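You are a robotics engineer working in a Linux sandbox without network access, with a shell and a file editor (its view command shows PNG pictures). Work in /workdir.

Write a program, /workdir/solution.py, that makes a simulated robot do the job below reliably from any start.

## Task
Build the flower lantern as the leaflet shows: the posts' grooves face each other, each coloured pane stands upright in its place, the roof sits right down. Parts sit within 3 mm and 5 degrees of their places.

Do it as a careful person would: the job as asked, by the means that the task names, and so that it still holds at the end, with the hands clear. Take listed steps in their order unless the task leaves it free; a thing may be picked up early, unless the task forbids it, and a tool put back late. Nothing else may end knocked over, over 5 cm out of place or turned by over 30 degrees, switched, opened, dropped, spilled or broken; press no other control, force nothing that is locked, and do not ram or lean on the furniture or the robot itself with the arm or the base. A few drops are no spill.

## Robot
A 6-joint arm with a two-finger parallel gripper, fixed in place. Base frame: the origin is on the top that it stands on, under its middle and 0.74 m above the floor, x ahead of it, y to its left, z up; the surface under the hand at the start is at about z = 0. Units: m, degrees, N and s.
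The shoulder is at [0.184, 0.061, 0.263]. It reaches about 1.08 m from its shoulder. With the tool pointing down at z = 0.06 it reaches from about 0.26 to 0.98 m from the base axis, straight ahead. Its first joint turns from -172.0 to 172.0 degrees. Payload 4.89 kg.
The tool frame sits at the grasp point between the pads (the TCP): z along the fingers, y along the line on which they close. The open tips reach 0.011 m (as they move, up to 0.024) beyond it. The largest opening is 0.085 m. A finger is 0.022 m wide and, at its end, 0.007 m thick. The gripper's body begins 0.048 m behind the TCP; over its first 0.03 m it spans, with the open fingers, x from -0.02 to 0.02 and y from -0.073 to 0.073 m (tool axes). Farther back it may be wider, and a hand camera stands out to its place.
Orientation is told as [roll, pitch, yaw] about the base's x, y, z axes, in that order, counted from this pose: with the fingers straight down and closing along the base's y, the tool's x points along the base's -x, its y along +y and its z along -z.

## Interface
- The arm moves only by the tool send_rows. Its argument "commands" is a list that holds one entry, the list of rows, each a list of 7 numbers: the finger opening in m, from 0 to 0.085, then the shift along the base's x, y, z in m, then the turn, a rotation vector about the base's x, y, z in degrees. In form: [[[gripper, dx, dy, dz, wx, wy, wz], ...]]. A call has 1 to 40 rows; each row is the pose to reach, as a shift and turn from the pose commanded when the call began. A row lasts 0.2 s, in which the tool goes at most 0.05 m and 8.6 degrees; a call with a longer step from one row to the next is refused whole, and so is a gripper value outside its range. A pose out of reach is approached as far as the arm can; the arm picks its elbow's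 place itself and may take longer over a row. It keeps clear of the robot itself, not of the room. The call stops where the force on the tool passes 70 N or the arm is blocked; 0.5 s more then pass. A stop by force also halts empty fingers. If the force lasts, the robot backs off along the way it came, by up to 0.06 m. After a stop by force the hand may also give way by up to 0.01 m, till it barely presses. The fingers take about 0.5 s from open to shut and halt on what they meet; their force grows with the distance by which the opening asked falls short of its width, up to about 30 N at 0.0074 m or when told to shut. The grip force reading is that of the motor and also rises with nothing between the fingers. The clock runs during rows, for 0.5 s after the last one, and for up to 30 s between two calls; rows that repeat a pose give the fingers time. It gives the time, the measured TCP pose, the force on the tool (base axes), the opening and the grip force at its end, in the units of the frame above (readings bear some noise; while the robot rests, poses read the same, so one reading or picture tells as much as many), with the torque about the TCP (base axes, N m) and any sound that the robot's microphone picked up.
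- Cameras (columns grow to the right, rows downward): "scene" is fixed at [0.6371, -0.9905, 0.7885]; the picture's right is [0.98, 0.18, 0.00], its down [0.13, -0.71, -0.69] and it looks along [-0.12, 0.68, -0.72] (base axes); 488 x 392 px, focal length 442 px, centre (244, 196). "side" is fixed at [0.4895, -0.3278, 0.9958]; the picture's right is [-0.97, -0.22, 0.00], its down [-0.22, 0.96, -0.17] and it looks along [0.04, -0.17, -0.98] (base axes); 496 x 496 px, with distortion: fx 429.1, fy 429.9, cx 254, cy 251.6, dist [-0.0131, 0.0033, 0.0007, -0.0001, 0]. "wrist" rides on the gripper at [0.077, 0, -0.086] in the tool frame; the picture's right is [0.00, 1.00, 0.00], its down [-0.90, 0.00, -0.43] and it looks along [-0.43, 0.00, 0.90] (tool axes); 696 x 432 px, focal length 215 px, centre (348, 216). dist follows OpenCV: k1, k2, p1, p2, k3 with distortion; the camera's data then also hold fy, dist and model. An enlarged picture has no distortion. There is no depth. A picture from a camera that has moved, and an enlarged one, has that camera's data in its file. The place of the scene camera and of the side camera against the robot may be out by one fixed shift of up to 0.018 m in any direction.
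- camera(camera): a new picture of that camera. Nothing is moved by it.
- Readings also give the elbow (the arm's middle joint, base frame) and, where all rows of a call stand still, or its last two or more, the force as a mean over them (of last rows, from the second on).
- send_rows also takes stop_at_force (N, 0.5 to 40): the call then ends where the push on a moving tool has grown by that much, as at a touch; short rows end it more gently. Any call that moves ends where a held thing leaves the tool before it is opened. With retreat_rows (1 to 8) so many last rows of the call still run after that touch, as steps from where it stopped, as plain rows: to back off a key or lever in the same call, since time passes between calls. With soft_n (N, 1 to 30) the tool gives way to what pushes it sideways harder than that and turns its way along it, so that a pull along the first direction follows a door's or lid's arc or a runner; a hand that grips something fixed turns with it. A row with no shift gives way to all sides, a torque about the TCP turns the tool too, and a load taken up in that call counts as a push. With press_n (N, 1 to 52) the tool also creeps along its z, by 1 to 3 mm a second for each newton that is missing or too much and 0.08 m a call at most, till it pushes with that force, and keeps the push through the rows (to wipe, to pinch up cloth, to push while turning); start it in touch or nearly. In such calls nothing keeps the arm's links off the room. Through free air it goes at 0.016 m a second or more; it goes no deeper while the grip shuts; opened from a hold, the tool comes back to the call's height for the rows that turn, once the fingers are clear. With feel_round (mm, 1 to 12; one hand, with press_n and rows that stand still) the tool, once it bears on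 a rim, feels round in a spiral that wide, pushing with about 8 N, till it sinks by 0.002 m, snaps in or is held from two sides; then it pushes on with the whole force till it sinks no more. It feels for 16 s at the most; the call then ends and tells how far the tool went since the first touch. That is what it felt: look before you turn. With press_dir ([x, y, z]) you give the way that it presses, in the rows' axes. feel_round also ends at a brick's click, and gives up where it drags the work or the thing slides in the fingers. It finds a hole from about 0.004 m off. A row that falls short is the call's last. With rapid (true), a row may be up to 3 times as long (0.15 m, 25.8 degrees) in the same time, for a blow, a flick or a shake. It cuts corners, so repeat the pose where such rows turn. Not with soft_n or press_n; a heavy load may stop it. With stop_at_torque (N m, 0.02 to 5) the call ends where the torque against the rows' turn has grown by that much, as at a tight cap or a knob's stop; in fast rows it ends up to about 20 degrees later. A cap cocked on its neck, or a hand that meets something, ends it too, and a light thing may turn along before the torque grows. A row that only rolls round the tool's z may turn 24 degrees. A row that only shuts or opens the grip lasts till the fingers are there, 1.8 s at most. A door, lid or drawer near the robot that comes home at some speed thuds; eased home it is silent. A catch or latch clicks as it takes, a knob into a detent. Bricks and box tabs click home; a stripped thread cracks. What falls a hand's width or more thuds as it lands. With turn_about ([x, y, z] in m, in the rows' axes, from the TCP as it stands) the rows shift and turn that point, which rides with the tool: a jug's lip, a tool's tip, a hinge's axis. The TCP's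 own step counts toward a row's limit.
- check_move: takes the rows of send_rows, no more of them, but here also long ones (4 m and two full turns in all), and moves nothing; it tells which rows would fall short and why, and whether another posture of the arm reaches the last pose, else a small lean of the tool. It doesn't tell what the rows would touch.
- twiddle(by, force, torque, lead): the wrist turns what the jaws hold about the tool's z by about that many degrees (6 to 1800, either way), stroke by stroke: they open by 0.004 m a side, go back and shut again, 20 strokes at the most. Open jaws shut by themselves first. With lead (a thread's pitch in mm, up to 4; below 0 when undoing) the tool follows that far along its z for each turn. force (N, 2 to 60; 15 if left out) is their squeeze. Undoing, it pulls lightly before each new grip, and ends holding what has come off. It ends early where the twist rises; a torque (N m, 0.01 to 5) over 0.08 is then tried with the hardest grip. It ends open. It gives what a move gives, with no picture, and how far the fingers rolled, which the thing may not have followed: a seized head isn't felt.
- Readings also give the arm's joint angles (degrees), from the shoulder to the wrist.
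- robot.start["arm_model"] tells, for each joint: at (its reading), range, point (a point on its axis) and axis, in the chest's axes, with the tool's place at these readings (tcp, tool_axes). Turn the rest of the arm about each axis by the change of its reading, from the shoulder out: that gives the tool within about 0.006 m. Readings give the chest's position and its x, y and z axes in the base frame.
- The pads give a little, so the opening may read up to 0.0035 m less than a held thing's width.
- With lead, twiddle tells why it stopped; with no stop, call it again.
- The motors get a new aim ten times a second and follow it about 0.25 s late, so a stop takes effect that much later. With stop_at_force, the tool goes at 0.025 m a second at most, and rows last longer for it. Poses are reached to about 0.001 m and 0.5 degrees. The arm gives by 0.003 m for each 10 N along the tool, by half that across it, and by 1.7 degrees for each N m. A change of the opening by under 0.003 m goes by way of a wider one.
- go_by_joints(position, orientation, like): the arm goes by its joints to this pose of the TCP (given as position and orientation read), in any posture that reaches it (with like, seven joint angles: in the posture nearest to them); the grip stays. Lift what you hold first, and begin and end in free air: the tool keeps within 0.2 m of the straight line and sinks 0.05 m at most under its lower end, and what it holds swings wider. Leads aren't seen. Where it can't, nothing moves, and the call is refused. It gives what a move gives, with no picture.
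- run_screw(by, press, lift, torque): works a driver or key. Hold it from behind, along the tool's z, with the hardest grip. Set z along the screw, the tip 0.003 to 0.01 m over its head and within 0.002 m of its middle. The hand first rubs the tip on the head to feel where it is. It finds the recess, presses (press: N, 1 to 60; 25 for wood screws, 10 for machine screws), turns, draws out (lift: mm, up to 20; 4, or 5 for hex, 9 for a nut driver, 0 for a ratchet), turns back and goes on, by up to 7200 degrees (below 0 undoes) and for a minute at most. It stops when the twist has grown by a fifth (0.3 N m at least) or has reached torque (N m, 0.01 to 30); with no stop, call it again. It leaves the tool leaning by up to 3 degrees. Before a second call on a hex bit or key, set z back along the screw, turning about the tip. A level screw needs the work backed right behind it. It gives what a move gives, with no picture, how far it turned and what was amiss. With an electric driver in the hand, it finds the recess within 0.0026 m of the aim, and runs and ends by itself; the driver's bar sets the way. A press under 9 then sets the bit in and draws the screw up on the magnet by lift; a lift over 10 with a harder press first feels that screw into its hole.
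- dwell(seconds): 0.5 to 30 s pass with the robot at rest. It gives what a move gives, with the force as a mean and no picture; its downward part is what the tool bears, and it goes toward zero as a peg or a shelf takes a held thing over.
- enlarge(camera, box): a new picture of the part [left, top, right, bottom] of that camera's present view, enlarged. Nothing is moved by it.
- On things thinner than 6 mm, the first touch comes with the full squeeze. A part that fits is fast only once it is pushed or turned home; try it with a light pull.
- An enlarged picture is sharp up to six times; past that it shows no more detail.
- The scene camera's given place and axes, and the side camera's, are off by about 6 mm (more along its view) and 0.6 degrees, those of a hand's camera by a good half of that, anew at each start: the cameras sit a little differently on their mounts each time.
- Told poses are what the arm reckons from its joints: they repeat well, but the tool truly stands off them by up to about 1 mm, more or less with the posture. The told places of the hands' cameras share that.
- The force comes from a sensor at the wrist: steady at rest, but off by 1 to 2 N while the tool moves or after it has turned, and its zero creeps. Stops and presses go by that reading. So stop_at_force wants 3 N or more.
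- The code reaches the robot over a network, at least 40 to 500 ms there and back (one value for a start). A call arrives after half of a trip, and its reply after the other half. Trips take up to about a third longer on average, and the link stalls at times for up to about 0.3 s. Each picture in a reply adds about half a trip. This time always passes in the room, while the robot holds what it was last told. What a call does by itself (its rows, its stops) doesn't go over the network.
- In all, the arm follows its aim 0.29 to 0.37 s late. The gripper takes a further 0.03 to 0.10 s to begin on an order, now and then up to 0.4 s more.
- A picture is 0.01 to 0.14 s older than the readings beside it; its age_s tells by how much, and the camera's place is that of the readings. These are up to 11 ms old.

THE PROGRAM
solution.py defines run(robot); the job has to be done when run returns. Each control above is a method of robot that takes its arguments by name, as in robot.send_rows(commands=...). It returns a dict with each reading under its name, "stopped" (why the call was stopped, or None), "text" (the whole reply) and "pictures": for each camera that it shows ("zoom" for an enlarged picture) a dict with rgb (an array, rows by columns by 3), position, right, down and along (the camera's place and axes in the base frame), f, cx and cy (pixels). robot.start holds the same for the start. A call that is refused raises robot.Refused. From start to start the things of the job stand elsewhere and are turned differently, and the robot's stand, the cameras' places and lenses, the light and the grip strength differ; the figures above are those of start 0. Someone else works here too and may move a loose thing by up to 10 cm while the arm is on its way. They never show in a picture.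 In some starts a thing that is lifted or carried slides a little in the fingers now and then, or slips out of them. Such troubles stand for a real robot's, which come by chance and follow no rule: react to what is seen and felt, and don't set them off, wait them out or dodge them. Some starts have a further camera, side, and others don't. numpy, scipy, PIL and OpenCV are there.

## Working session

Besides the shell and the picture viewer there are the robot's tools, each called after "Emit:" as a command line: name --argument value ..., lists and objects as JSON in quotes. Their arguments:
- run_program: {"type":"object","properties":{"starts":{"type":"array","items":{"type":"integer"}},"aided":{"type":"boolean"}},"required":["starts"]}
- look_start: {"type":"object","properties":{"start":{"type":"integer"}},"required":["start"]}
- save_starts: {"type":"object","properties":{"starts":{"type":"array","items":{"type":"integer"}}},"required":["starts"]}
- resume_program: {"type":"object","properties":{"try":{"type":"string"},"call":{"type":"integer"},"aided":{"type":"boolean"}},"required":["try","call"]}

Start 0 reads:
time: 0.0
position: [0.386, -0.3606, 0.2993]
orientation: [-0.1, -0.1, 0.0]
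ft_force: [0.0, 0.0, 0.0]
ft_torque: [0.0, 0.0, 0.0]
gripper_width: 0.0852
grasp_force: 0.1
joint angles: [-63.9, 0.5, 0.0, 111.5, 112.1, 90.0, -64.0]
elbow: [0.068, 0.0, 0.688]
chest position: [-0.0001, 0.0001, 0.2632]
chest axes: [[1.0, 0.0, 0.0], [0.0, 1.0, 0.0], [0.0, 0.0, 1.0]]
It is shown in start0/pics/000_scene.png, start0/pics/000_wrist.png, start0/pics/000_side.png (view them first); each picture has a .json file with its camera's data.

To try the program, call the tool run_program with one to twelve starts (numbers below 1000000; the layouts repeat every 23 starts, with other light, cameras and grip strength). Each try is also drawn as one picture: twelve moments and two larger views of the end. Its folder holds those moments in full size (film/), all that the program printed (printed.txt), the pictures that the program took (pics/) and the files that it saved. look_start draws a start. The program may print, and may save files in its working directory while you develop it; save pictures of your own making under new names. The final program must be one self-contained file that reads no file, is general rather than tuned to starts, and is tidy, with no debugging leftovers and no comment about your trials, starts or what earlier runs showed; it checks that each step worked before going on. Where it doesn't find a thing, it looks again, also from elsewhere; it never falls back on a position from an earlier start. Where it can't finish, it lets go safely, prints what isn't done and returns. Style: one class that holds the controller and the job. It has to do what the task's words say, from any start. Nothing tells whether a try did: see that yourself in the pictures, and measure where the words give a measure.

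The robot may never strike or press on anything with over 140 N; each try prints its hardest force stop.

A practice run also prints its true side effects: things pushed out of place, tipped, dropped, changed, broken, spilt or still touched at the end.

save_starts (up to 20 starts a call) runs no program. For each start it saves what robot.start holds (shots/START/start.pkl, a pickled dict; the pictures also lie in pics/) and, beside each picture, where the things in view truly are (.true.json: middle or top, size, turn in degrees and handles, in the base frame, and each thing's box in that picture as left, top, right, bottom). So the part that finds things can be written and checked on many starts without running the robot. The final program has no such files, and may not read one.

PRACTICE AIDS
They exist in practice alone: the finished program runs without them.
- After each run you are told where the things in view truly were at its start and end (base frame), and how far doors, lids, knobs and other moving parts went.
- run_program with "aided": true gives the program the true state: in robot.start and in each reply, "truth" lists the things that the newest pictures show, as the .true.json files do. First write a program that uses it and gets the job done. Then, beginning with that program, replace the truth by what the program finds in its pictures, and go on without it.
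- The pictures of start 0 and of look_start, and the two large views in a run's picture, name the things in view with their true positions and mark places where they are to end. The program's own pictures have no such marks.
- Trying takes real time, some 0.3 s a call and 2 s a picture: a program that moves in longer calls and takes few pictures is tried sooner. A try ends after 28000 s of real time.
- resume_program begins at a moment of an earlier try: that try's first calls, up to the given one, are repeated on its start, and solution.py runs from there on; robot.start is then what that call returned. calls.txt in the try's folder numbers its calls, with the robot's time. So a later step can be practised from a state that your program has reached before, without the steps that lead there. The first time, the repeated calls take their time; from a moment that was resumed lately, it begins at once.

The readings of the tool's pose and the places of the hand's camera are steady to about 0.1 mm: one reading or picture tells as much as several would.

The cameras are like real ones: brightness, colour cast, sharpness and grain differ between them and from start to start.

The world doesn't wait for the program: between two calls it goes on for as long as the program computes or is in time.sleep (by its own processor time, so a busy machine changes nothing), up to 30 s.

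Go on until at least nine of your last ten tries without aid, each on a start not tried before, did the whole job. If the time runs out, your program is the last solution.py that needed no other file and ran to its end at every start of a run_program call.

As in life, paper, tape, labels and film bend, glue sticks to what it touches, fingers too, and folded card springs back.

```bash
cd /workdir; ls -laR . | head -50; cat start0/pics/*.json; nproc; free -g; python3 -c "import cv2, numpy, scipy; print(cv2.__version__, numpy.__version__, scipy.__version__)"
```

```text
.:
total 16
drwxr-xr-x  4 agent agent 4096 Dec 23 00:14 .
drwxr-xr-x 22 root  root  4096 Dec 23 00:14 ..
drwxr-xr-x  2 agent agent 4096 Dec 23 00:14 pics
drwxr-xr-x  3 agent agent 4096 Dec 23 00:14 start0

./pics:
total 8
drwxr-xr-x 2 agent agent 4096 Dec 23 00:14 .
drwxr-xr-x 4 agent agent 4096 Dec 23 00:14 ..

./start0:
total 12
drwxr-xr-x 3 agent agent 4096 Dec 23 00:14 .
drwxr-xr-x 4 agent agent 4096 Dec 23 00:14 ..
drwxr-xr-x 2 agent agent 4096 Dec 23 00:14 pics

./start0/pics:
total 1116
drwxr-xr-x 2 agent agent   4096 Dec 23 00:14 .
drwxr-xr-x 3 agent agent   4096 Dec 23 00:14 ..
-rw-r--r-- 1 agent agent    198 Jan  1  1970 000_scene.json
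-rw-r--r-- 1 agent agent 332241 Jan  1  1970 000_scene.png
-rw-r--r-- 1 agent agent    276 Jan  1  1970 000_side.json
-rw-r--r-- 1 agent agent 410122 Jan  1  1970 000_side.png
-rw-r--r-- 1 agent agent    198 Jan  1  1970 000_wrist.json
-rw-r--r-- 1 agent agent 371050 Jan  1  1970 000_wrist.png
{"position": [0.6371, -0.9905, 0.7885], "right": [0.9845, 0.1756, 0.0], "down": [0.1267, -0.7106, -0.6921], "along": [-0.1215, 0.6813, -0.7218], "f": 442.4, "cx": 244.0, "cy": 196.0, "age_s": 0.061}{"position": [0.4895, -0.3278, 0.9958], "right": [-0.9746, -0.2239, 0.0], "down": [-0.2205, 0.96, -0.1727], "along": [0.0387, -0.1683, -0.985], "f": 429.1, "cx": 254.0, "cy": 251.6, "fy": 429.9, "dist": [-0.0131, 0.0033, 0.0007, -0.0001, 0], "model": "radial", "age_s": 0.104}{"position": [0.3093, -0.3607, 0.3854], "right": [-0.0003, 1.0, -0.0013], "down": [0.9023, 0.0008, 0.4312], "along": [0.4312, -0.0011, -0.9023], "f": 215.2, "cx": 348.0, "cy": 216.0, "age_s": 0.046}2
               total        used        free      shared  buff/cache   available
Mem:               3           0           3           0           0           3
Swap:              0           0           0
4.12.0 2.3.5 1.16.1
```

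View /workdir/start0/pics/000_scene.png

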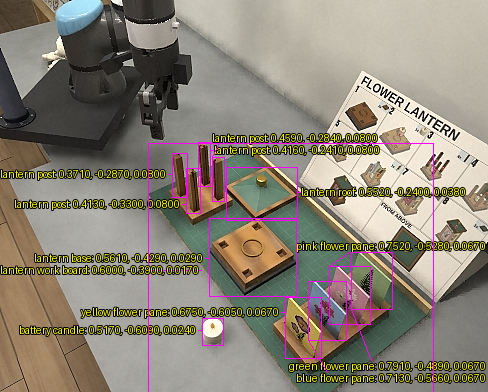

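View /workdir/start0/pics/000_wrist.png

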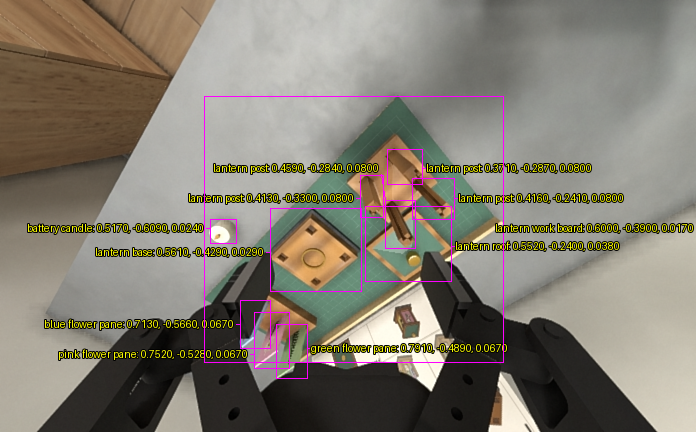

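View /workdir/start0/pics/000_side.png

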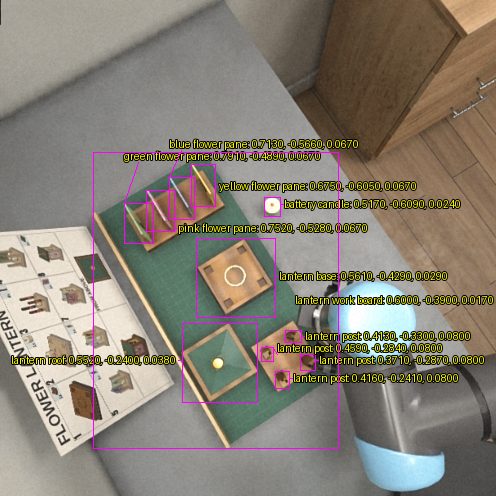

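Emit:
save_starts --starts '[0,1,2,3,4,5,6,7,8,9,10,11]'

```text
shots/0: start.pkl, pics/000_scene.true.json, pics/000_wrist.true.json, pics/000_side.true.json
shots/1: start.pkl, pics/000_scene.true.json, pics/000_wrist.true.json, pics/000_side.true.json
shots/2: start.pkl, pics/000_scene.true.json, pics/000_wrist.true.json, pics/000_side.true.json
shots/3: start.pkl, pics/000_scene.true.json, pics/000_wrist.true.json, pics/000_side.true.json
shots/4: start.pkl, pics/000_scene.true.json, pics/000_wrist.true.json, pics/000_side.true.json
shots/5: start.pkl, pics/000_scene.true.json, pics/000_wrist.true.json, pics/000_side.true.json
shots/6: start.pkl, pics/000_scene.true.json, pics/000_wrist.true.json, pics/000_side.true.json
shots/7: start.pkl, pics/000_scene.true.json, pics/000_wrist.true.json, pics/000_side.true.json
shots/8: start.pkl, pics/000_scene.true.json, pics/000_wrist.true.json, pics/000_side.true.json
shots/9: start.pkl, pics/000_scene.true.json, pics/000_wrist.true.json, pics/000_side.true.json
shots/10: start.pkl, pics/000_scene.true.json, pics/000_wrist.true.json, pics/000_side.true.json
shots/11: start.pkl, pics/000_scene.true.json, pics/000_wrist.true.json, pics/000_side.true.json
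```

```bash
cd /workdir; ls -R shots | head -40; cat shots/0/pics/*scene*.true.json
```

```text
shots:
0
1
10
11
2
3
4
5
6
7
8
9

shots/0:
pics
start.pkl

shots/0/pics:
000_scene.json
000_scene.png
000_scene.true.json
000_side.json
000_side.png
000_side.true.json
000_wrist.json
000_wrist.png
000_wrist.true.json

shots/1:
pics
start.pkl

shots/1/pics:
000_scene.json
000_scene.png
000_scene.true.json
000_side.json
000_side.png
000_side.true.json
{"time_s": 0.0, "things": [{"name": "lantern post", "centre": [0.371, -0.287, 0.08], "size": [0.016, 0.016, 0.135], "yaw": 45.0, "tilt": 0, "foot_top_z": [0.012, 0.147], "box": [172, 153, 187, 197]}, {"name": "lantern post", "centre": [0.413, -0.33, 0.08], "size": [0.016, 0.016, 0.135], "yaw": -45.0, "tilt": 0, "foot_top_z": [0.012, 0.147], "box": [186, 168, 200, 213]}, {"name": "lantern post", "centre": [0.416, -0.241, 0.08], "size": [0.016, 0.016, 0.135], "yaw": -135.0, "tilt": 0, "foot_top_z": [0.012, 0.147], "box": [198, 142, 210, 186]}, {"name": "lantern post", "centre": [0.459, -0.284, 0.08], "size": [0.016, 0.016, 0.135], "yaw": 135.0, "tilt": 0, "foot_top_z": [0.012, 0.147], "box": [212, 157, 224, 201]}, {"name": "pink flower pane", "centre": [0.752, -0.528, 0.067], "size": [0.078, 0.003, 0.109], "yaw": -45.0, "tilt": 0, "foot_top_z": [0.012, 0.121], "box": [329, 266, 370, 324]}, {"name": "yellow flower pane", "centre": [0.675, -0.605, 0.067], "size": [0.078, 0.003, 0.109], "yaw": -45.0, "tilt": 0, "foot_top_z": [0.012, 0.121], "box": [285, 297, 321, 358]}, {"name": "green flower pane", "centre": [0.791, -0.489, 0.067], "size": [0.078, 0.003, 0.109], "yaw": -45.0, "tilt": 0, "foot_top_z": [0.012, 0.121], "box": [351, 252, 392, 309]}, {"name": "blue flower pane", "centre": [0.713, -0.566, 0.067], "size": [0.078, 0.003, 0.109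], "yaw": -45.0, "tilt": 0, "foot_top_z": [0.012, 0.121], "box": [308, 281, 346, 340]}, {"name": "battery candle", "centre": [0.517, -0.609, 0.024], "size": [0.038, 0.038, 0.047], "yaw": 115.0, "tilt": 0, "foot_top_z": [0.0, 0.047], "box": [202, 318, 223, 345]}, {"name": "lantern roof", "centre": [0.552, -0.24, 0.038], "size": [0.122, 0.122, 0.058], "yaw": -45.0, "tilt": 0, "foot_top_z": [0.009, 0.067], "box": [226, 167, 297, 220]}, {"name": "lantern base", "centre": [0.561, -0.429, 0.029], "size": [0.132, 0.132, 0.039], "yaw": -45.0, "tilt": 0, "foot_top_z": [0.009, 0.048], "box": [209, 218, 296, 296]}, {"name": "lantern work board", "centre": [0.6, -0.39, 0.017], "size": [0.6, 0.3, 0.033], "yaw": -45.0, "tilt": 0, "foot_top_z": [0.0, 0.033], "box": [148, 143, 433, 392]}]}
```

Emit:
save_starts --starts '[12,13,14,15,16,17,18,19,20,21,22]'

```text
shots/12: start.pkl, pics/000_scene.true.json, pics/000_wrist.true.json, pics/000_side.true.json
shots/13: start.pkl, pics/000_scene.true.json, pics/000_wrist.true.json, pics/000_side.true.json
shots/14: start.pkl, pics/000_scene.true.json, pics/000_wrist.true.json, pics/000_side.true.json
shots/15: start.pkl, pics/000_scene.true.json, pics/000_wrist.true.json, pics/000_side.true.json
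shots/16: start.pkl, pics/000_scene.true.json, pics/000_wrist.true.json, pics/000_side.true.json
shots/17: start.pkl, pics/000_scene.true.json, pics/000_wrist.true.json, pics/000_side.true.json
shots/18: start.pkl, pics/000_scene.true.json, pics/000_wrist.true.json, pics/000_side.true.json
shots/19: start.pkl, pics/000_scene.true.json, pics/000_wrist.true.json, pics/000_side.true.json
shots/20: start.pkl, pics/000_scene.true.json, pics/000_wrist.true.json, pics/000_side.true.json
shots/21: start.pkl, pics/000_scene.true.json, pics/000_wrist.true.json, pics/000_side.true.json
shots/22: start.pkl, pics/000_scene.true.json, pics/000_wrist.true.json, pics/000_side.true.json
```

```bash
cd /workdir; cat > /tmp/s.py <<'E'
import pickle, json, glob, numpy as np
d=pickle.load(open('shots/0/start.pkl','rb'))
for k,v in d.items():
    if k=='pictures':
        for c,p in v.items():
            print(c,{a:(b.shape if a=='rgb' else b) for a,b in p.items()})
    else: print(k,':',v)
E
python3 /tmp/s.py
```

```text
stopped : None
text : time: 0.0
position: [0.386, -0.3606, 0.2993]
orientation: [-0.1, -0.1, 0.0]
ft_force: [0.0, 0.0, 0.0]
ft_torque: [0.0, 0.0, 0.0]
gripper_width: 0.0852
grasp_force: 0.1
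joint angles: [-63.9, 0.5, 0.0, 111.5, 112.1, 90.0, -64.0]
elbow: [0.068, 0.0, 0.688]
chest position: [-0.0001, 0.0001, 0.2632]
chest axes: [[1.0, 0.0, 0.0], [0.0, 1.0, 0.0], [0.0, 0.0, 1.0]]
time : 0.0
position : [0.386, -0.3606, 0.2993]
orientation : [-0.1, -0.1, 0.0]
ft_force : [0.0, 0.0, 0.0]
ft_torque : [0.0, 0.0, 0.0]
gripper_width : 0.0852
grasp_force : 0.1
joint angles : [-63.9, 0.5, 0.0, 111.5, 112.1, 90.0, -64.0]
elbow : [0.068, 0.0, 0.688]
chest position : [-0.0001, 0.0001, 0.2632]
chest axes : [[1.0, 0.0, 0.0], [0.0, 1.0, 0.0], [0.0, 0.0, 1.0]]
scene {'position': array([ 0.6371, -0.9905,  0.7885]), 'right': array([0.9845, 0.1756, 0.    ]), 'down': array([ 0.1267, -0.7106, -0.6921]), 'along': array([-0.1215,  0.6813, -0.7218]), 'f': 442.4, 'cx': 244.0, 'cy': 196.0, 'age_s': 0.061, 'rgb': (392, 488, 3)}
wrist {'position': array([ 0.3093, -0.3607,  0.3854]), 'right': array([-3.0e-04,  1.0e+00, -1.3e-03]), 'down': array([9.023e-01, 8.000e-04, 4.312e-01]), 'along': array([ 0.4312, -0.0011, -0.9023]), 'f': 215.2, 'cx': 348.0, 'cy': 216.0, 'age_s': 0.046, 'rgb': (432, 696, 3)}
side {'position': array([ 0.4895, -0.3278,  0.9958]), 'right': array([-0.9746, -0.2239,  0.    ]), 'down': array([-0.2205,  0.96  , -0.1727]), 'along': array([ 0.0387, -0.1683, -0.985 ]), 'f': 429.1, 'cx': 254.0, 'cy': 251.6, 'fy': 429.9, 'dist': array([-0.0131,  0.0033,  0.0007, -0.0001,  0.    ]), 'model': 'radial', 'age_s': 0.104, 'rgb': (496, 496, 3)}
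arm_model : {'at': [-63.92, 0.48, 0.0, 111.5, 112.05, 89.97, -63.96], 'range': [[-170.0, 170.0], [-95.0, 112.0], [0.0, 0.0], [2.0, 164.0], [-66.0, 273.0], [-170.0, 170.0], [-175.0, 175.0]], 'point': [[0.06, 0.0, 0.0], [0.1839, 0.0607, 0.0], [0.1839, 0.0607, 0.0], [0.0678, -0.0001, 0.425], [0.2276, -0.3266, 0.2783], [0.3417, -0.2708, 0.2783], [0.3858, -0.3607, 0.1784]], 'axis': [[0.0, 0.0, 1.0], [0.8982, 0.4396, 0.0], [0.0, 0.0, 0.0], [0.8982, 0.4396, 0.0], [-0.8982, -0.4396, 0.0], [-0.4396, 0.8982, -0.0012], [0.001, -0.0009, -1.0]], 'slides': [False, False, False, False, False, False, False], 'tcp': [0.3859, -0.3608, 0.0364], 'tool_axes': [[-1.0, -0.0006, -0.001], [-0.0006, 1.0, -0.0009], [0.001, -0.0009, -1.0]]}
```

```bash
cd /workdir; cat > /tmp/s.py <<'E'
import pickle, json, glob, numpy as np
from PIL import Image
for s in range(23):
    d=pickle.load(open(f'shots/{s}/start.pkl','rb'))
    th={}
    print('==',s,d['position'],d['orientation'],d['chest position'],d['joint angles'],{c:(np.round(p['position'],2).tolist(),p['rgb'].shape[:2],p['f']) for c,p in d['pictures'].items()})
    seen=set()
    for f in glob.glob(f'shots/{s}/pics/*.true.json'):
        for t in json.load(open(f))['things']:
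            k=(t['name'],tuple(t['centre']))
            if k in seen: continue
            seen.add(k)
            th.setdefault(t['name'],[]).append(t)
    for n in sorted(th):
        print('   ',n,[(t['centre'],t['yaw']) for t in th[n]],th[n][0]['size'])
E
python3 /tmp/s.py > /tmp/o.txt; head -64 /tmp/o.txt
```

```text
== 0 [0.386, -0.3606, 0.2993] [-0.1, -0.1, 0.0] [-0.0001, 0.0001, 0.2632] [-63.9, 0.5, 0.0, 111.5, 112.1, 90.0, -64.0] {'scene': ([0.64, -0.99, 0.79], (392, 488), 442.4), 'wrist': ([0.31, -0.36, 0.39], (432, 696), 215.2), 'side': ([0.49, -0.33, 1.0], (496, 496), 429.1)}
    battery candle [([0.517, -0.609, 0.024], 115.0)] [0.038, 0.038, 0.047]
    blue flower pane [([0.713, -0.566, 0.067], -45.0)] [0.078, 0.003, 0.109]
    green flower pane [([0.791, -0.489, 0.067], -45.0)] [0.078, 0.003, 0.109]
    lantern base [([0.561, -0.429, 0.029], -45.0)] [0.132, 0.132, 0.039]
    lantern post [([0.371, -0.287, 0.08], 45.0), ([0.413, -0.33, 0.08], -45.0), ([0.416, -0.241, 0.08], -135.0), ([0.459, -0.284, 0.08], 135.0)] [0.016, 0.016, 0.135]
    lantern roof [([0.552, -0.24, 0.038], -45.0)] [0.122, 0.122, 0.058]
    lantern work board [([0.6, -0.39, 0.017], -45.0)] [0.6, 0.3, 0.033]
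    pink flower pane [([0.752, -0.528, 0.067], -45.0)] [0.078, 0.003, 0.109]
    yellow flower pane [([0.675, -0.605, 0.067], -45.0)] [0.078, 0.003, 0.109]
== 1 [0.6044, -0.2104, 0.2791] [-0.1, -0.1, -0.1] [-0.0, 0.0002, 0.2631] [-34.4, 14.6, 0.0, 98.5, 113.1, 90.0, -34.3] {'scene': ([-0.07, -0.27, 0.78], (392, 488), 491.4), 'wrist': ([0.53, -0.21, 0.37], (432, 696), 215.2), 'side': ([0.38, -0.8, 0.98], (496, 496), 454.5)}
    battery candle [([0.384, -0.726, 0.024], 63.0)] [0.038, 0.038, 0.047]
    blue flower pane [([0.607, -0.672, 0.067], -45.0)] [0.078, 0.003, 0.109]
    green flower pane [([0.685, -0.595, 0.067], -45.0)] [0.078, 0.003, 0.109]
    lantern base [([0.455, -0.535, 0.029], -45.0)] [0.132, 0.132, 0.039]
    lantern leaflet [([0.683, -0.304, 0.133], -46.0)] [0.42, 0.193, 0.265]
    lantern post [([0.264, -0.393, 0.08], 45.0), ([0.307, -0.436, 0.08], -45.0), ([0.31, -0.347, 0.08], -135.0), ([0.353, -0.39, 0.08], 135.0)] [0.016, 0.016, 0.135]
    lantern roof [([0.446, -0.346, 0.038], -45.0)] [0.122, 0.122, 0.058]
    lantern work board [([0.494, -0.496, 0.017], -45.0)] [0.6, 0.3, 0.033]
    pink flower pane [([0.646, -0.634, 0.067], -45.0)] [0.078, 0.003, 0.109]
    yellow flower pane [([0.568, -0.711, 0.067], -45.0)] [0.078, 0.003, 0.109]
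== 2 [0.2277, -0.5203, 0.3559] [0.0, 0.0, 0.0] [-0.0001, 0.0, 0.2631] [-86.3, 6.4, 0.0, 96.5, 102.9, 90.0, -86.3] {'scene': ([-0.25, -0.46, 0.6], (392, 488), 538.5), 'wrist': ([0.15, -0.52, 0.44], (432, 696), 215.2), 'side': ([0.34, -0.67, 0.99], (496, 496), 476.8)}
    battery candle [([0.62, -0.476, 0.033], -87.0)] [0.038, 0.038, 0.047]
    blue flower pane [([0.607, -0.672, 0.067], -45.0)] [0.078, 0.003, 0.109]
    green flower pane [([0.685, -0.595, 0.067], -45.0)] [0.078, 0.003, 0.109]
    lantern base [([0.455, -0.535, 0.029], -45.0)] [0.132, 0.132, 0.039]
    lantern post [([0.264, -0.393, 0.08], 45.0), ([0.307, -0.436, 0.08], -45.0), ([0.31, -0.347, 0.08], -135.0), ([0.353, -0.39, 0.08], 135.0)] [0.016, 0.016, 0.135]
    lantern roof [([0.446, -0.346, 0.038], -45.0)] [0.122, 0.122, 0.058]
    lantern work board [([0.494, -0.496, 0.017], -45.0)] [0.6, 0.3, 0.033]
    pink flower pane [([0.646, -0.634, 0.067], -45.0)] [0.078, 0.003, 0.109]
    yellow flower pane [([0.568, -0.711, 0.067], -45.0)] [0.078, 0.003, 0.109]
== 3 [0.0955, -0.6242, 0.3313] [0.0, 0.0, -0.1] [0.0001, -0.0, 0.2631] [-99.1, 17.8, 0.0, 86.1, 104.0, 90.0, -99.0] {'scene': ([0.0, -0.36, 0.86], (392, 488), 463.5), 'wrist': ([0.02, -0.62, 0.42], (432, 696), 215.2), 'side': ([0.36, -0.58, 1.36], (496, 496), 663.3)}
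    battery candle [([0.534, -0.663, 0.033], -76.0)] [0.038, 0.038, 0.047]
    blue flower pane [([0.643, -0.637, 0.067], -45.0)] [0.078, 0.003, 0.109]
    green flower pane [([0.721, -0.559, 0.067], -45.0)] [0.078, 0.003, 0.109]
    lantern post [([0.3, -0.358, 0.08], 45.0), ([0.342, -0.4, 0.08], -45.0), ([0.346, -0.312, 0.08], -135.0), ([0.388, -0.354, 0.08], 135.0)] [0.016, 0.016, 0.135]
    lantern roof [([0.482, -0.31, 0.038], -45.0)] [0.122, 0.122, 0.058]
    pink flower pane [([0.682, -0.598, 0.067], -45.0)] [0.078, 0.003, 0.109]
    yellow flower pane [([0.604, -0.676, 0.067], -45.0)] [0.078, 0.003, 0.109]
== 4 [0.2988, -0.4256, 0.2709] [0.0, 0.0, 0.0] [-0.0001, -0.0001, 0.2629] [-76.6, 2.5, 0.0, 114.0, 116.5, 90.0, -76.6] {'scene': ([0.61, -1.03, 0.76], (392, 488), 485.5), 'wrist': ([0.22, -0.43, 0.36], (432, 696), 215.2), 'side': ([0.42, -0.49, 0.99], (496, 496), 498.6)}
    battery candle [([0.414, -0.626, 0.024], -138.0)] [0.038, 0.038, 0.047]
    blue flower pane [([0.678, -0.602, 0.067], -45.0)] [0.078, 0.003, 0.109]
    green flower pane [([0.756, -0.524, 0.067], -45.0)] [0.078, 0.003, 0.109]
    lantern base [([0.526, -0.464, 0.029], -45.0)] [0.132, 0.132, 0.039]
    lantern post [([0.335, -0.322, 0.08], 45.0), ([0.378, -0.365, 0.08], -45.0), ([0.381, -0.276, 0.08], -135.0), ([0.424, -0.319, 0.08], 135.0)] [0.016, 0.016, 0.135]
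    lantern roof [([0.517, -0.275, 0.038], -45.0)] [0.122, 0.122, 0.058]
    lantern work board [([0.565, -0.425, 0.017], -45.0)] [0.6, 0.3, 0.033]
    pink flower pane [([0.717, -0.563, 0.067], -45.0)] [0.078, 0.003, 0.109]
    yellow flower pane [([0.639, -0.641, 0.067], -45.0)] [0.078, 0.003, 0.109]
== 5 [0.4155, -0.3327, 0.3209] [0.0, -0.1, 0.0] [0.0, -0.0, 0.263] [-59.1, -0.5, 0.0, 109.1, 108.6, 89.9, -59.1] {'scene': ([0.51, -1.04, 0.8], (392, 488), 466.1), 'wrist': ([0.34, -0.33, 0.41], (432, 696), 215.2), 'side': ([0.41, -0.43, 0.99], (496, 496), 447.3)}
    battery candle [([0.347, -0.71, 0.024], -130.0)] [0.038, 0.038, 0.047]
    blue flower pane [([0.643, -0.637, 0.067], -45.0)] [0.078, 0.003, 0.109]
    green flower pane [([0.721, -0.559, 0.067], -45.0)] [0.078, 0.003, 0.109]
    lantern base [([0.491, -0.499, 0.029], -45.0)] [0.132, 0.132, 0.039]
    lantern leaflet [([0.684, -0.232, 0.133], -46.0)] [0.42, 0.193, 0.265]
    lantern post [([0.3, -0.358, 0.08], 45.0), ([0.342, -0.4, 0.08], -45.0), ([0.346, -0.312, 0.08], -135.0), ([0.388, -0.354, 0.08], 135.0)] [0.016, 0.016, 0.135]
    lantern roof [([0.482, -0.31, 0.038], -45.0)] [0.122, 0.122, 0.058]
    lantern work board [([0.53, -0.46, 0.017], -45.0)] [0.6, 0.3, 0.033]
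    pink flower pane [([0.682, -0.598, 0.067], -45.0)] [0.078, 0.003, 0.109]
    yellow flower pane [([0.604, -0.676, 0.067], -45.0)] [0.078, 0.003, 0.109]
== 6 [0.2757, -0.3849, 0.3211] [-0.1, 0.0, 0.0] [-0.0001, -0.0001, 0.2631] [-78.4, -7.1, 0.0, 115.2, 108.2, 90.0, -78.5] {'scene': ([0.56, -1.13, 0.69], (392, 488), 501.6), 'wrist': ([0.2, -0.38, 0.41], (432, 696), 215.2), 'side': ([0.29, -0.57, 0.96], (496, 496), 530.5)}
    battery candle [([0.787, -0.617, 0.033], 0.0)] [0.038, 0.038, 0.047]
    blue flower pane [([0.713, -0.566, 0.067], -45.0)] [0.078, 0.003, 0.109]
    green flower pane [([0.791, -0.489, 0.067], -45.0)] [0.078, 0.003, 0.109]
```

```bash
cd /workdir; cat > /tmp/m.py <<'E'
import pickle, numpy as np
from PIL import Image, ImageDraw
for cam in ['scene','wrist','side']:
  for g in range(2):
    W=Image.new('RGB',(4*480,3*390))
    for i in range(12):
        s=g*12+i
        if s>22: break
        d=pickle.load(open(f'shots/{s}/start.pkl','rb'))
        if cam not in d['pictures']: continue
        im=Image.fromarray(d['pictures'][cam]['rgb']); im.thumbnail((480,390))
        ImageDraw.Draw(im).text((3,3),str(s),fill=(255,0,0))
        W.paste(im,((i%4)*480,(i//4)*390))
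    W.save(f'/tmp/m_{cam}{g}.png')
E
python3 /tmp/m.py
```

```text
(no output)
```

View /tmp/m_scene0.png

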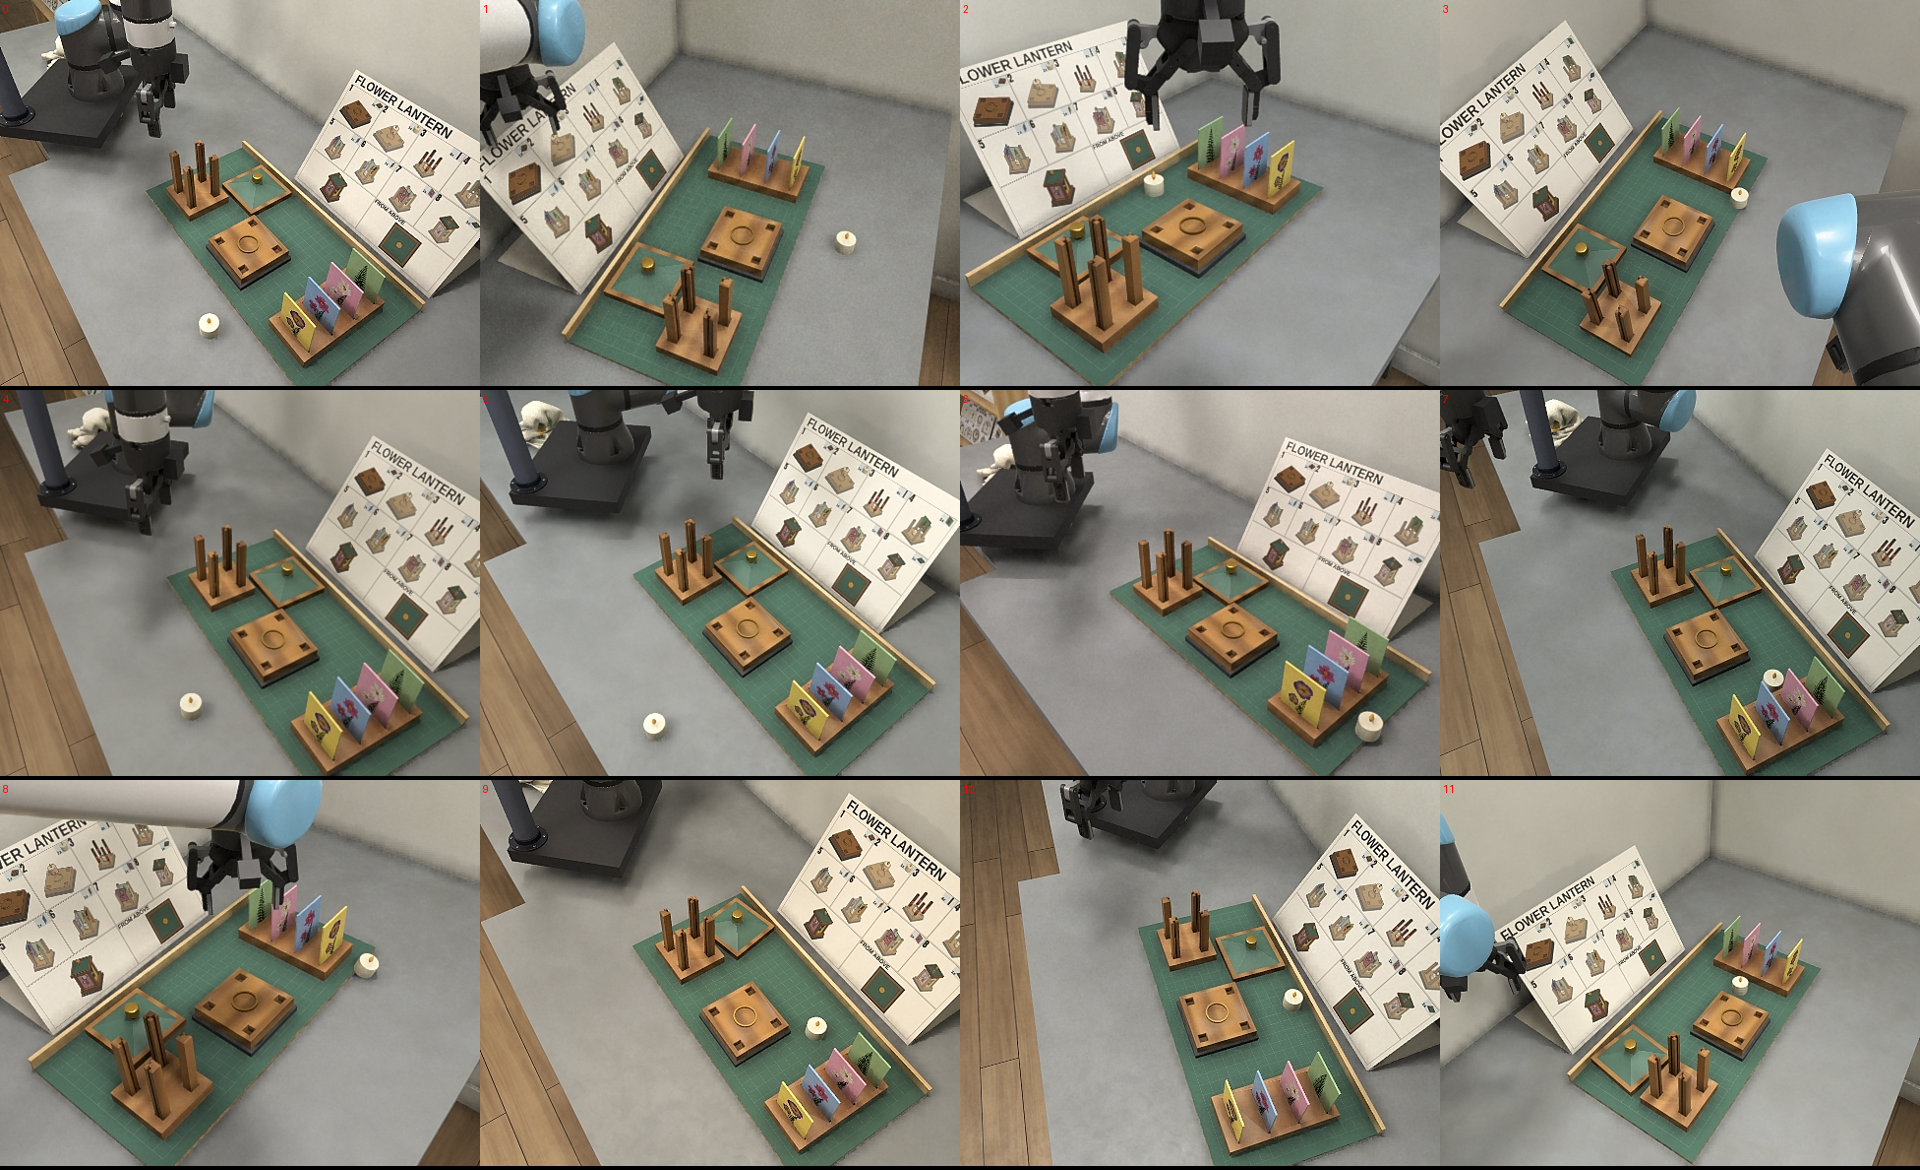

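View /tmp/m_scene1.png

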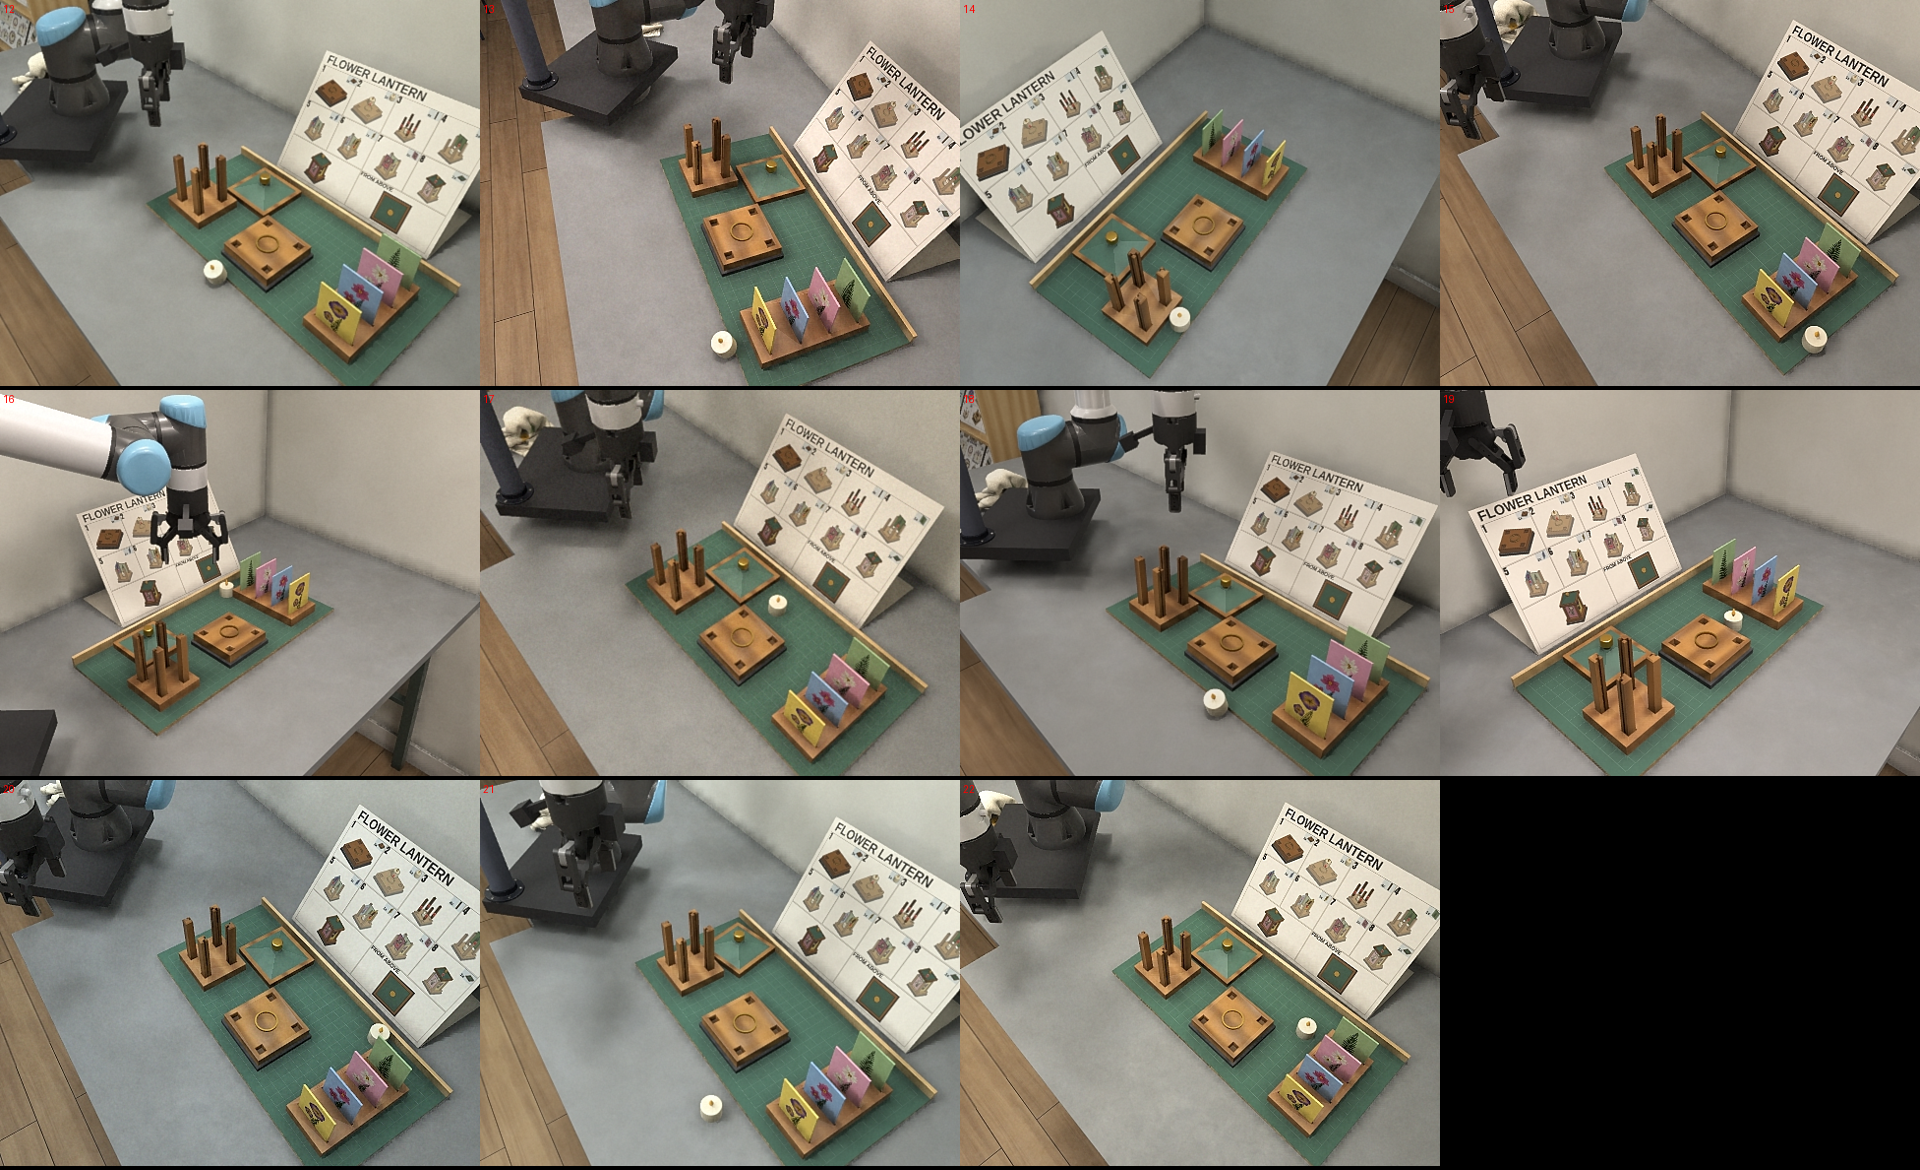

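```bash
cd /workdir; cat > /tmp/s.py <<'E'
import pickle, json, glob, numpy as np
np.set_printoptions(precision=3,suppress=True,linewidth=200)
for s in range(23):
    d=pickle.load(open(f'shots/{s}/start.pkl','rb'))
    th={}
    seen=set()
    for f in glob.glob(f'shots/{s}/pics/*.true.json'):
        for t in json.load(open(f))['things']:
            k=(t['name'],tuple(t['centre']))
            if k in seen: continue
            seen.add(k)
            th.setdefault(t['name'],[]).append(t)
    r=th['lantern roof'][0]
    a=np.radians(r['yaw']);R=np.array([[np.cos(a),np.sin(a)],[-np.sin(a),np.cos(a)]])
    if 'lantern base' in th: o=np.array(th['lantern base'][0]['centre'][:2])
    else: o=np.array(r['centre'][:2])+[.009,-.189]
    L=lambda n:[ (R@(np.array(t['centre'][:2])-o)).round(3).tolist()+[t['yaw']] for t in th.get(n,[])]
    print(s,o,r['yaw'],'cand',L('battery candle'),th['battery candle'][0]['centre'],'leaf',L('lantern leaflet'),'side' in d['pictures'],d['position'],set(th)-{'battery candle','lantern leaflet','lantern post','lantern roof','lantern base','lantern work board'}-{c+' flower pane' for c in 'blue green pink yellow'.split()})
    if s in(0,1,3,17,22): print('    ',{n:L(n) for n in th})
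E
python3 /tmp/s.py
```

```text
0 [ 0.561 -0.429] -45.0 cand [[0.096, -0.158, 115.0]] [0.517, -0.609, 0.024] leaf [] True [0.386, -0.3606, 0.2993] set()
     {'lantern post': [[-0.235, -0.034, 45.0], [-0.175, -0.035, -45.0], [-0.235, 0.03, -135.0], [-0.175, 0.03, 135.0]], 'pink flower pane': [[0.205, 0.065, -45.0]], 'yellow flower pane': [[0.205, -0.044, -45.0]], 'green flower pane': [[0.205, 0.12, -45.0]], 'blue flower pane': [[0.204, 0.011, -45.0]], 'battery candle': [[0.096, -0.158, 115.0]], 'lantern roof': [[-0.14, 0.127, -45.0]], 'lantern base': [[0.0, 0.0, -45.0]], 'lantern work board': [[-0.0, 0.055, -45.0]]}
1 [ 0.455 -0.535] -45.0 cand [[0.085, -0.185, 63.0]] [0.384, -0.726, 0.024] leaf [[-0.002, 0.325, -46.0]] True [0.6044, -0.2104, 0.2791] set()
     {'lantern post': [[-0.235, -0.035, 45.0], [-0.175, -0.035, -45.0], [-0.235, 0.03, -135.0], [-0.175, 0.03, 135.0]], 'pink flower pane': [[0.205, 0.065, -45.0]], 'yellow flower pane': [[0.204, -0.045, -45.0]], 'green flower pane': [[0.205, 0.12, -45.0]], 'blue flower pane': [[0.204, 0.011, -45.0]], 'battery candle': [[0.085, -0.185, 63.0]], 'lantern roof': [[-0.14, 0.127, -45.0]], 'lantern leaflet': [[-0.002, 0.325, -46.0]], 'lantern work board': [[-0.0, 0.055, -45.0]], 'lantern base': [[0.0, 0.0, -45.0]]}
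2 [ 0.455 -0.535] -45.0 cand [[0.075, 0.158, -87.0]] [0.62, -0.476, 0.033] leaf [] True [0.2277, -0.5203, 0.3559] set()
3 [ 0.491 -0.499] -45.0 cand [[0.146, -0.086, -76.0]] [0.534, -0.663, 0.033] leaf [] True [0.0955, -0.6242, 0.3313] set()
     {'lantern post': [[-0.235, -0.035, 45.0], [-0.175, -0.035, -45.0], [-0.235, 0.03, -135.0], [-0.175, 0.03, 135.0]], 'pink flower pane': [[0.205, 0.065, -45.0]], 'yellow flower pane': [[0.205, -0.045, -45.0]], 'green flower pane': [[0.205, 0.12, -45.0]], 'blue flower pane': [[0.205, 0.01, -45.0]], 'battery candle': [[0.146, -0.086, -76.0]], 'lantern roof': [[-0.14, 0.127, -45.0]]}
4 [ 0.526 -0.464] -45.0 cand [[0.035, -0.194, -138.0]] [0.414, -0.626, 0.024] leaf [] True [0.2988, -0.4256, 0.2709] set()
5 [ 0.491 -0.499] -45.0 cand [[0.047, -0.251, -130.0]] [0.347, -0.71, 0.024] leaf [[-0.052, 0.325, -46.0]] True [0.4155, -0.3327, 0.3209] set()
6 [ 0.561 -0.429] -45.0 cand [[0.293, 0.027, 0.0]] [0.787, -0.617, 0.033] leaf [] True [0.2757, -0.3849, 0.3211] set()
7 [ 0.455 -0.535] -45.0 cand [[0.132, 0.073, -45.0]] [0.6, -0.577, 0.033] leaf [] True [0.0533, -0.537, 0.3644] set()
8 [ 0.526 -0.393] -45.0 cand [[0.23, -0.112, 95.0]] [0.609, -0.635, 0.028] leaf [[-0.028, 0.336, -44.0]] True [0.5057, -0.3922, 0.2691] set()
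9 [ 0.439 -0.452] -33.0 cand [[0.179, 0.076, 41.0]] [0.63, -0.486, 0.033] leaf [] True [0.4745, 0.0144, 0.3625] set()
10 [ 0.491 -0.57 ] -45.0 cand [[0.008, 0.165, -11.0]] [0.613, -0.459, 0.033] leaf [] True [0.2038, -0.4653, 0.3336] set()
11 [ 0.454 -0.534] 37.0 cand [[0.064, -0.159, 147.0]] [0.601, -0.622, 0.033] leaf [[0.336, 0.034, -46.0]] True [0.4396, -0.1257, 0.2696] set()
12 [ 0.561 -0.429] -45.0 cand [[-0.029, -0.111, 123.0]] [0.462, -0.487, 0.028] leaf [] True [0.3507, -0.3077, 0.2711] set()
13 [ 0.561 -0.358] -45.0 cand [[0.198, -0.113, -35.0]] [0.621, -0.578, 0.028] leaf [[-0.028, 0.331, -46.0]] True [0.4884, -0.2368, 0.3392] set()
14 [ 0.561 -0.429] -45.0 cand [[-0.187, -0.077, -40.0]] [0.374, -0.351, 0.033] leaf [[-0.047, 0.338, -45.0]] True [0.5123, 0.0355, 0.3342] set()
15 [ 0.491 -0.499] -45.0 cand [[0.29, -0.017, 168.0]] [0.684, -0.716, 0.033] leaf [] True [0.1135, -0.5556, 0.3287] set()
16 [ 0.455 -0.535] -45.0 cand [[0.153, 0.161, -64.0]] [0.677, -0.53, 0.033] leaf [] True [0.3519, -0.4592, 0.3012] set()
17 [ 0.491 -0.499] -45.0 cand [[-0.022, 0.122, 164.0]] [0.562, -0.397, 0.033] leaf [] True [0.2788, -0.3902, 0.3] set()
     {'lantern post': [[-0.235, -0.035, 45.0], [-0.175, -0.035, -45.0], [-0.235, 0.03, -135.0], [-0.175, 0.03, 135.0]], 'pink flower pane': [[0.205, 0.065, -45.0]], 'yellow flower pane': [[0.205, -0.045, -45.0]], 'green flower pane': [[0.205, 0.12, -45.0]], 'blue flower pane': [[0.205, 0.01, -45.0]], 'battery candle': [[-0.022, 0.122, 164.0]], 'lantern roof': [[-0.14, 0.127, -45.0]], 'lantern base': [[0.0, 0.0, -45.0]], 'lantern work board': [[0.0, 0.055, -45.0]]}
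18 [ 0.526 -0.464] -45.0 cand [[0.068, -0.113, -67.0]] [0.494, -0.592, 0.028] leaf [[-0.046, 0.336, -46.0]] True [0.4178, -0.336, 0.292] set()
19 [ 0.526 -0.535] -45.0 cand [[0.102, 0.013, 139.0]] [0.607, -0.598, 0.033] leaf [[-0.011, 0.34, -45.0]] True [0.5398, -0.1757, 0.3571] set()
20 [ 0.561 -0.429] -45.0 cand [[0.139, 0.175, -12.0]] [0.783, -0.403, 0.033] leaf [] True [0.1913, -0.4225, 0.3227] set()
21 [ 0.526 -0.393] -124.0 cand [[0.159, 0.071, -136.0]] [0.496, -0.565, 0.024] leaf [] True [0.2931, -0.4121, 0.3577] set()
22 [ 0.526 -0.535] -45.0 cand [[0.115, 0.105, -29.0]] [0.682, -0.542, 0.033] leaf [] True [0.0985, -0.4252, 0.2763] set()
     {'lantern post': [[-0.235, -0.035, 45.0], [-0.175, -0.035, -45.0], [-0.235, 0.03, -135.0], [-0.175, 0.03, 135.0]], 'pink flower pane': [[0.205, 0.065, -45.0]], 'yellow flower pane': [[0.204, -0.045, -45.0]], 'green flower pane': [[0.205, 0.12, -45.0]], 'blue flower pane': [[0.204, 0.011, -45.0]], 'battery candle': [[0.115, 0.105, -29.0]], 'lantern roof': [[-0.14, 0.127, -45.0]]}
```

Emit:
look_start --start 2

```text
time: 0.0
position: [0.2277, -0.5203, 0.3559]
orientation: [0.0, 0.0, 0.0]
ft_force: [0.0, 0.0, 0.0]
ft_torque: [0.0, 0.0, 0.0]
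gripper_width: 0.0853
grasp_force: 0.0
joint angles: [-86.3, 6.4, 0.0, 96.5, 102.9, 90.0, -86.3]
elbow: [0.0701, -0.047, 0.685]
chest position: [-0.0001, 0.0, 0.2631]
chest axes: [[1.0, 0.0, 0.0], [0.0, 1.0, 0.0], [0.0, 0.0, 1.0]]
pictures: runs/003_start2/pics/000_scene.png, runs/003_start2/pics/000_wrist.png, runs/003_start2/pics/000_side.png
```

View /workdir/runs/003_start2/pics/000_scene.png

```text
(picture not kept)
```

```bash
cd /workdir; cat > solution.py <<'E'
import numpy as np, pickle
from PIL import Image
def run(robot):
    n=0
    def z(cam,box):
        nonlocal n
        r=robot.enlarge(camera=cam,box=box)
        p=r['pictures']['zoom']
        print(n,cam,box,p['rgb'].shape,{k:v for k,v in p.items() if k!='rgb'})
        if n==0: print(r['text'])
        n+=1
    z('scene',[0,20,220,240])
    z('scene',[0,50,110,150])
    z('scene',[90,30,190,130])
    z('scene',[20,100,130,200])
    z('scene',[110,80,210,180])
    z('scene',[60,150,140,230])
    z('scene',[80,200,210,360])
    z('scene',[90,205,190,285])
    z('scene',[175,185,295,285])
    z('scene',[220,105,350,225])
    print(robot.start.get('truth'))
E
```

```text
(no output)
```

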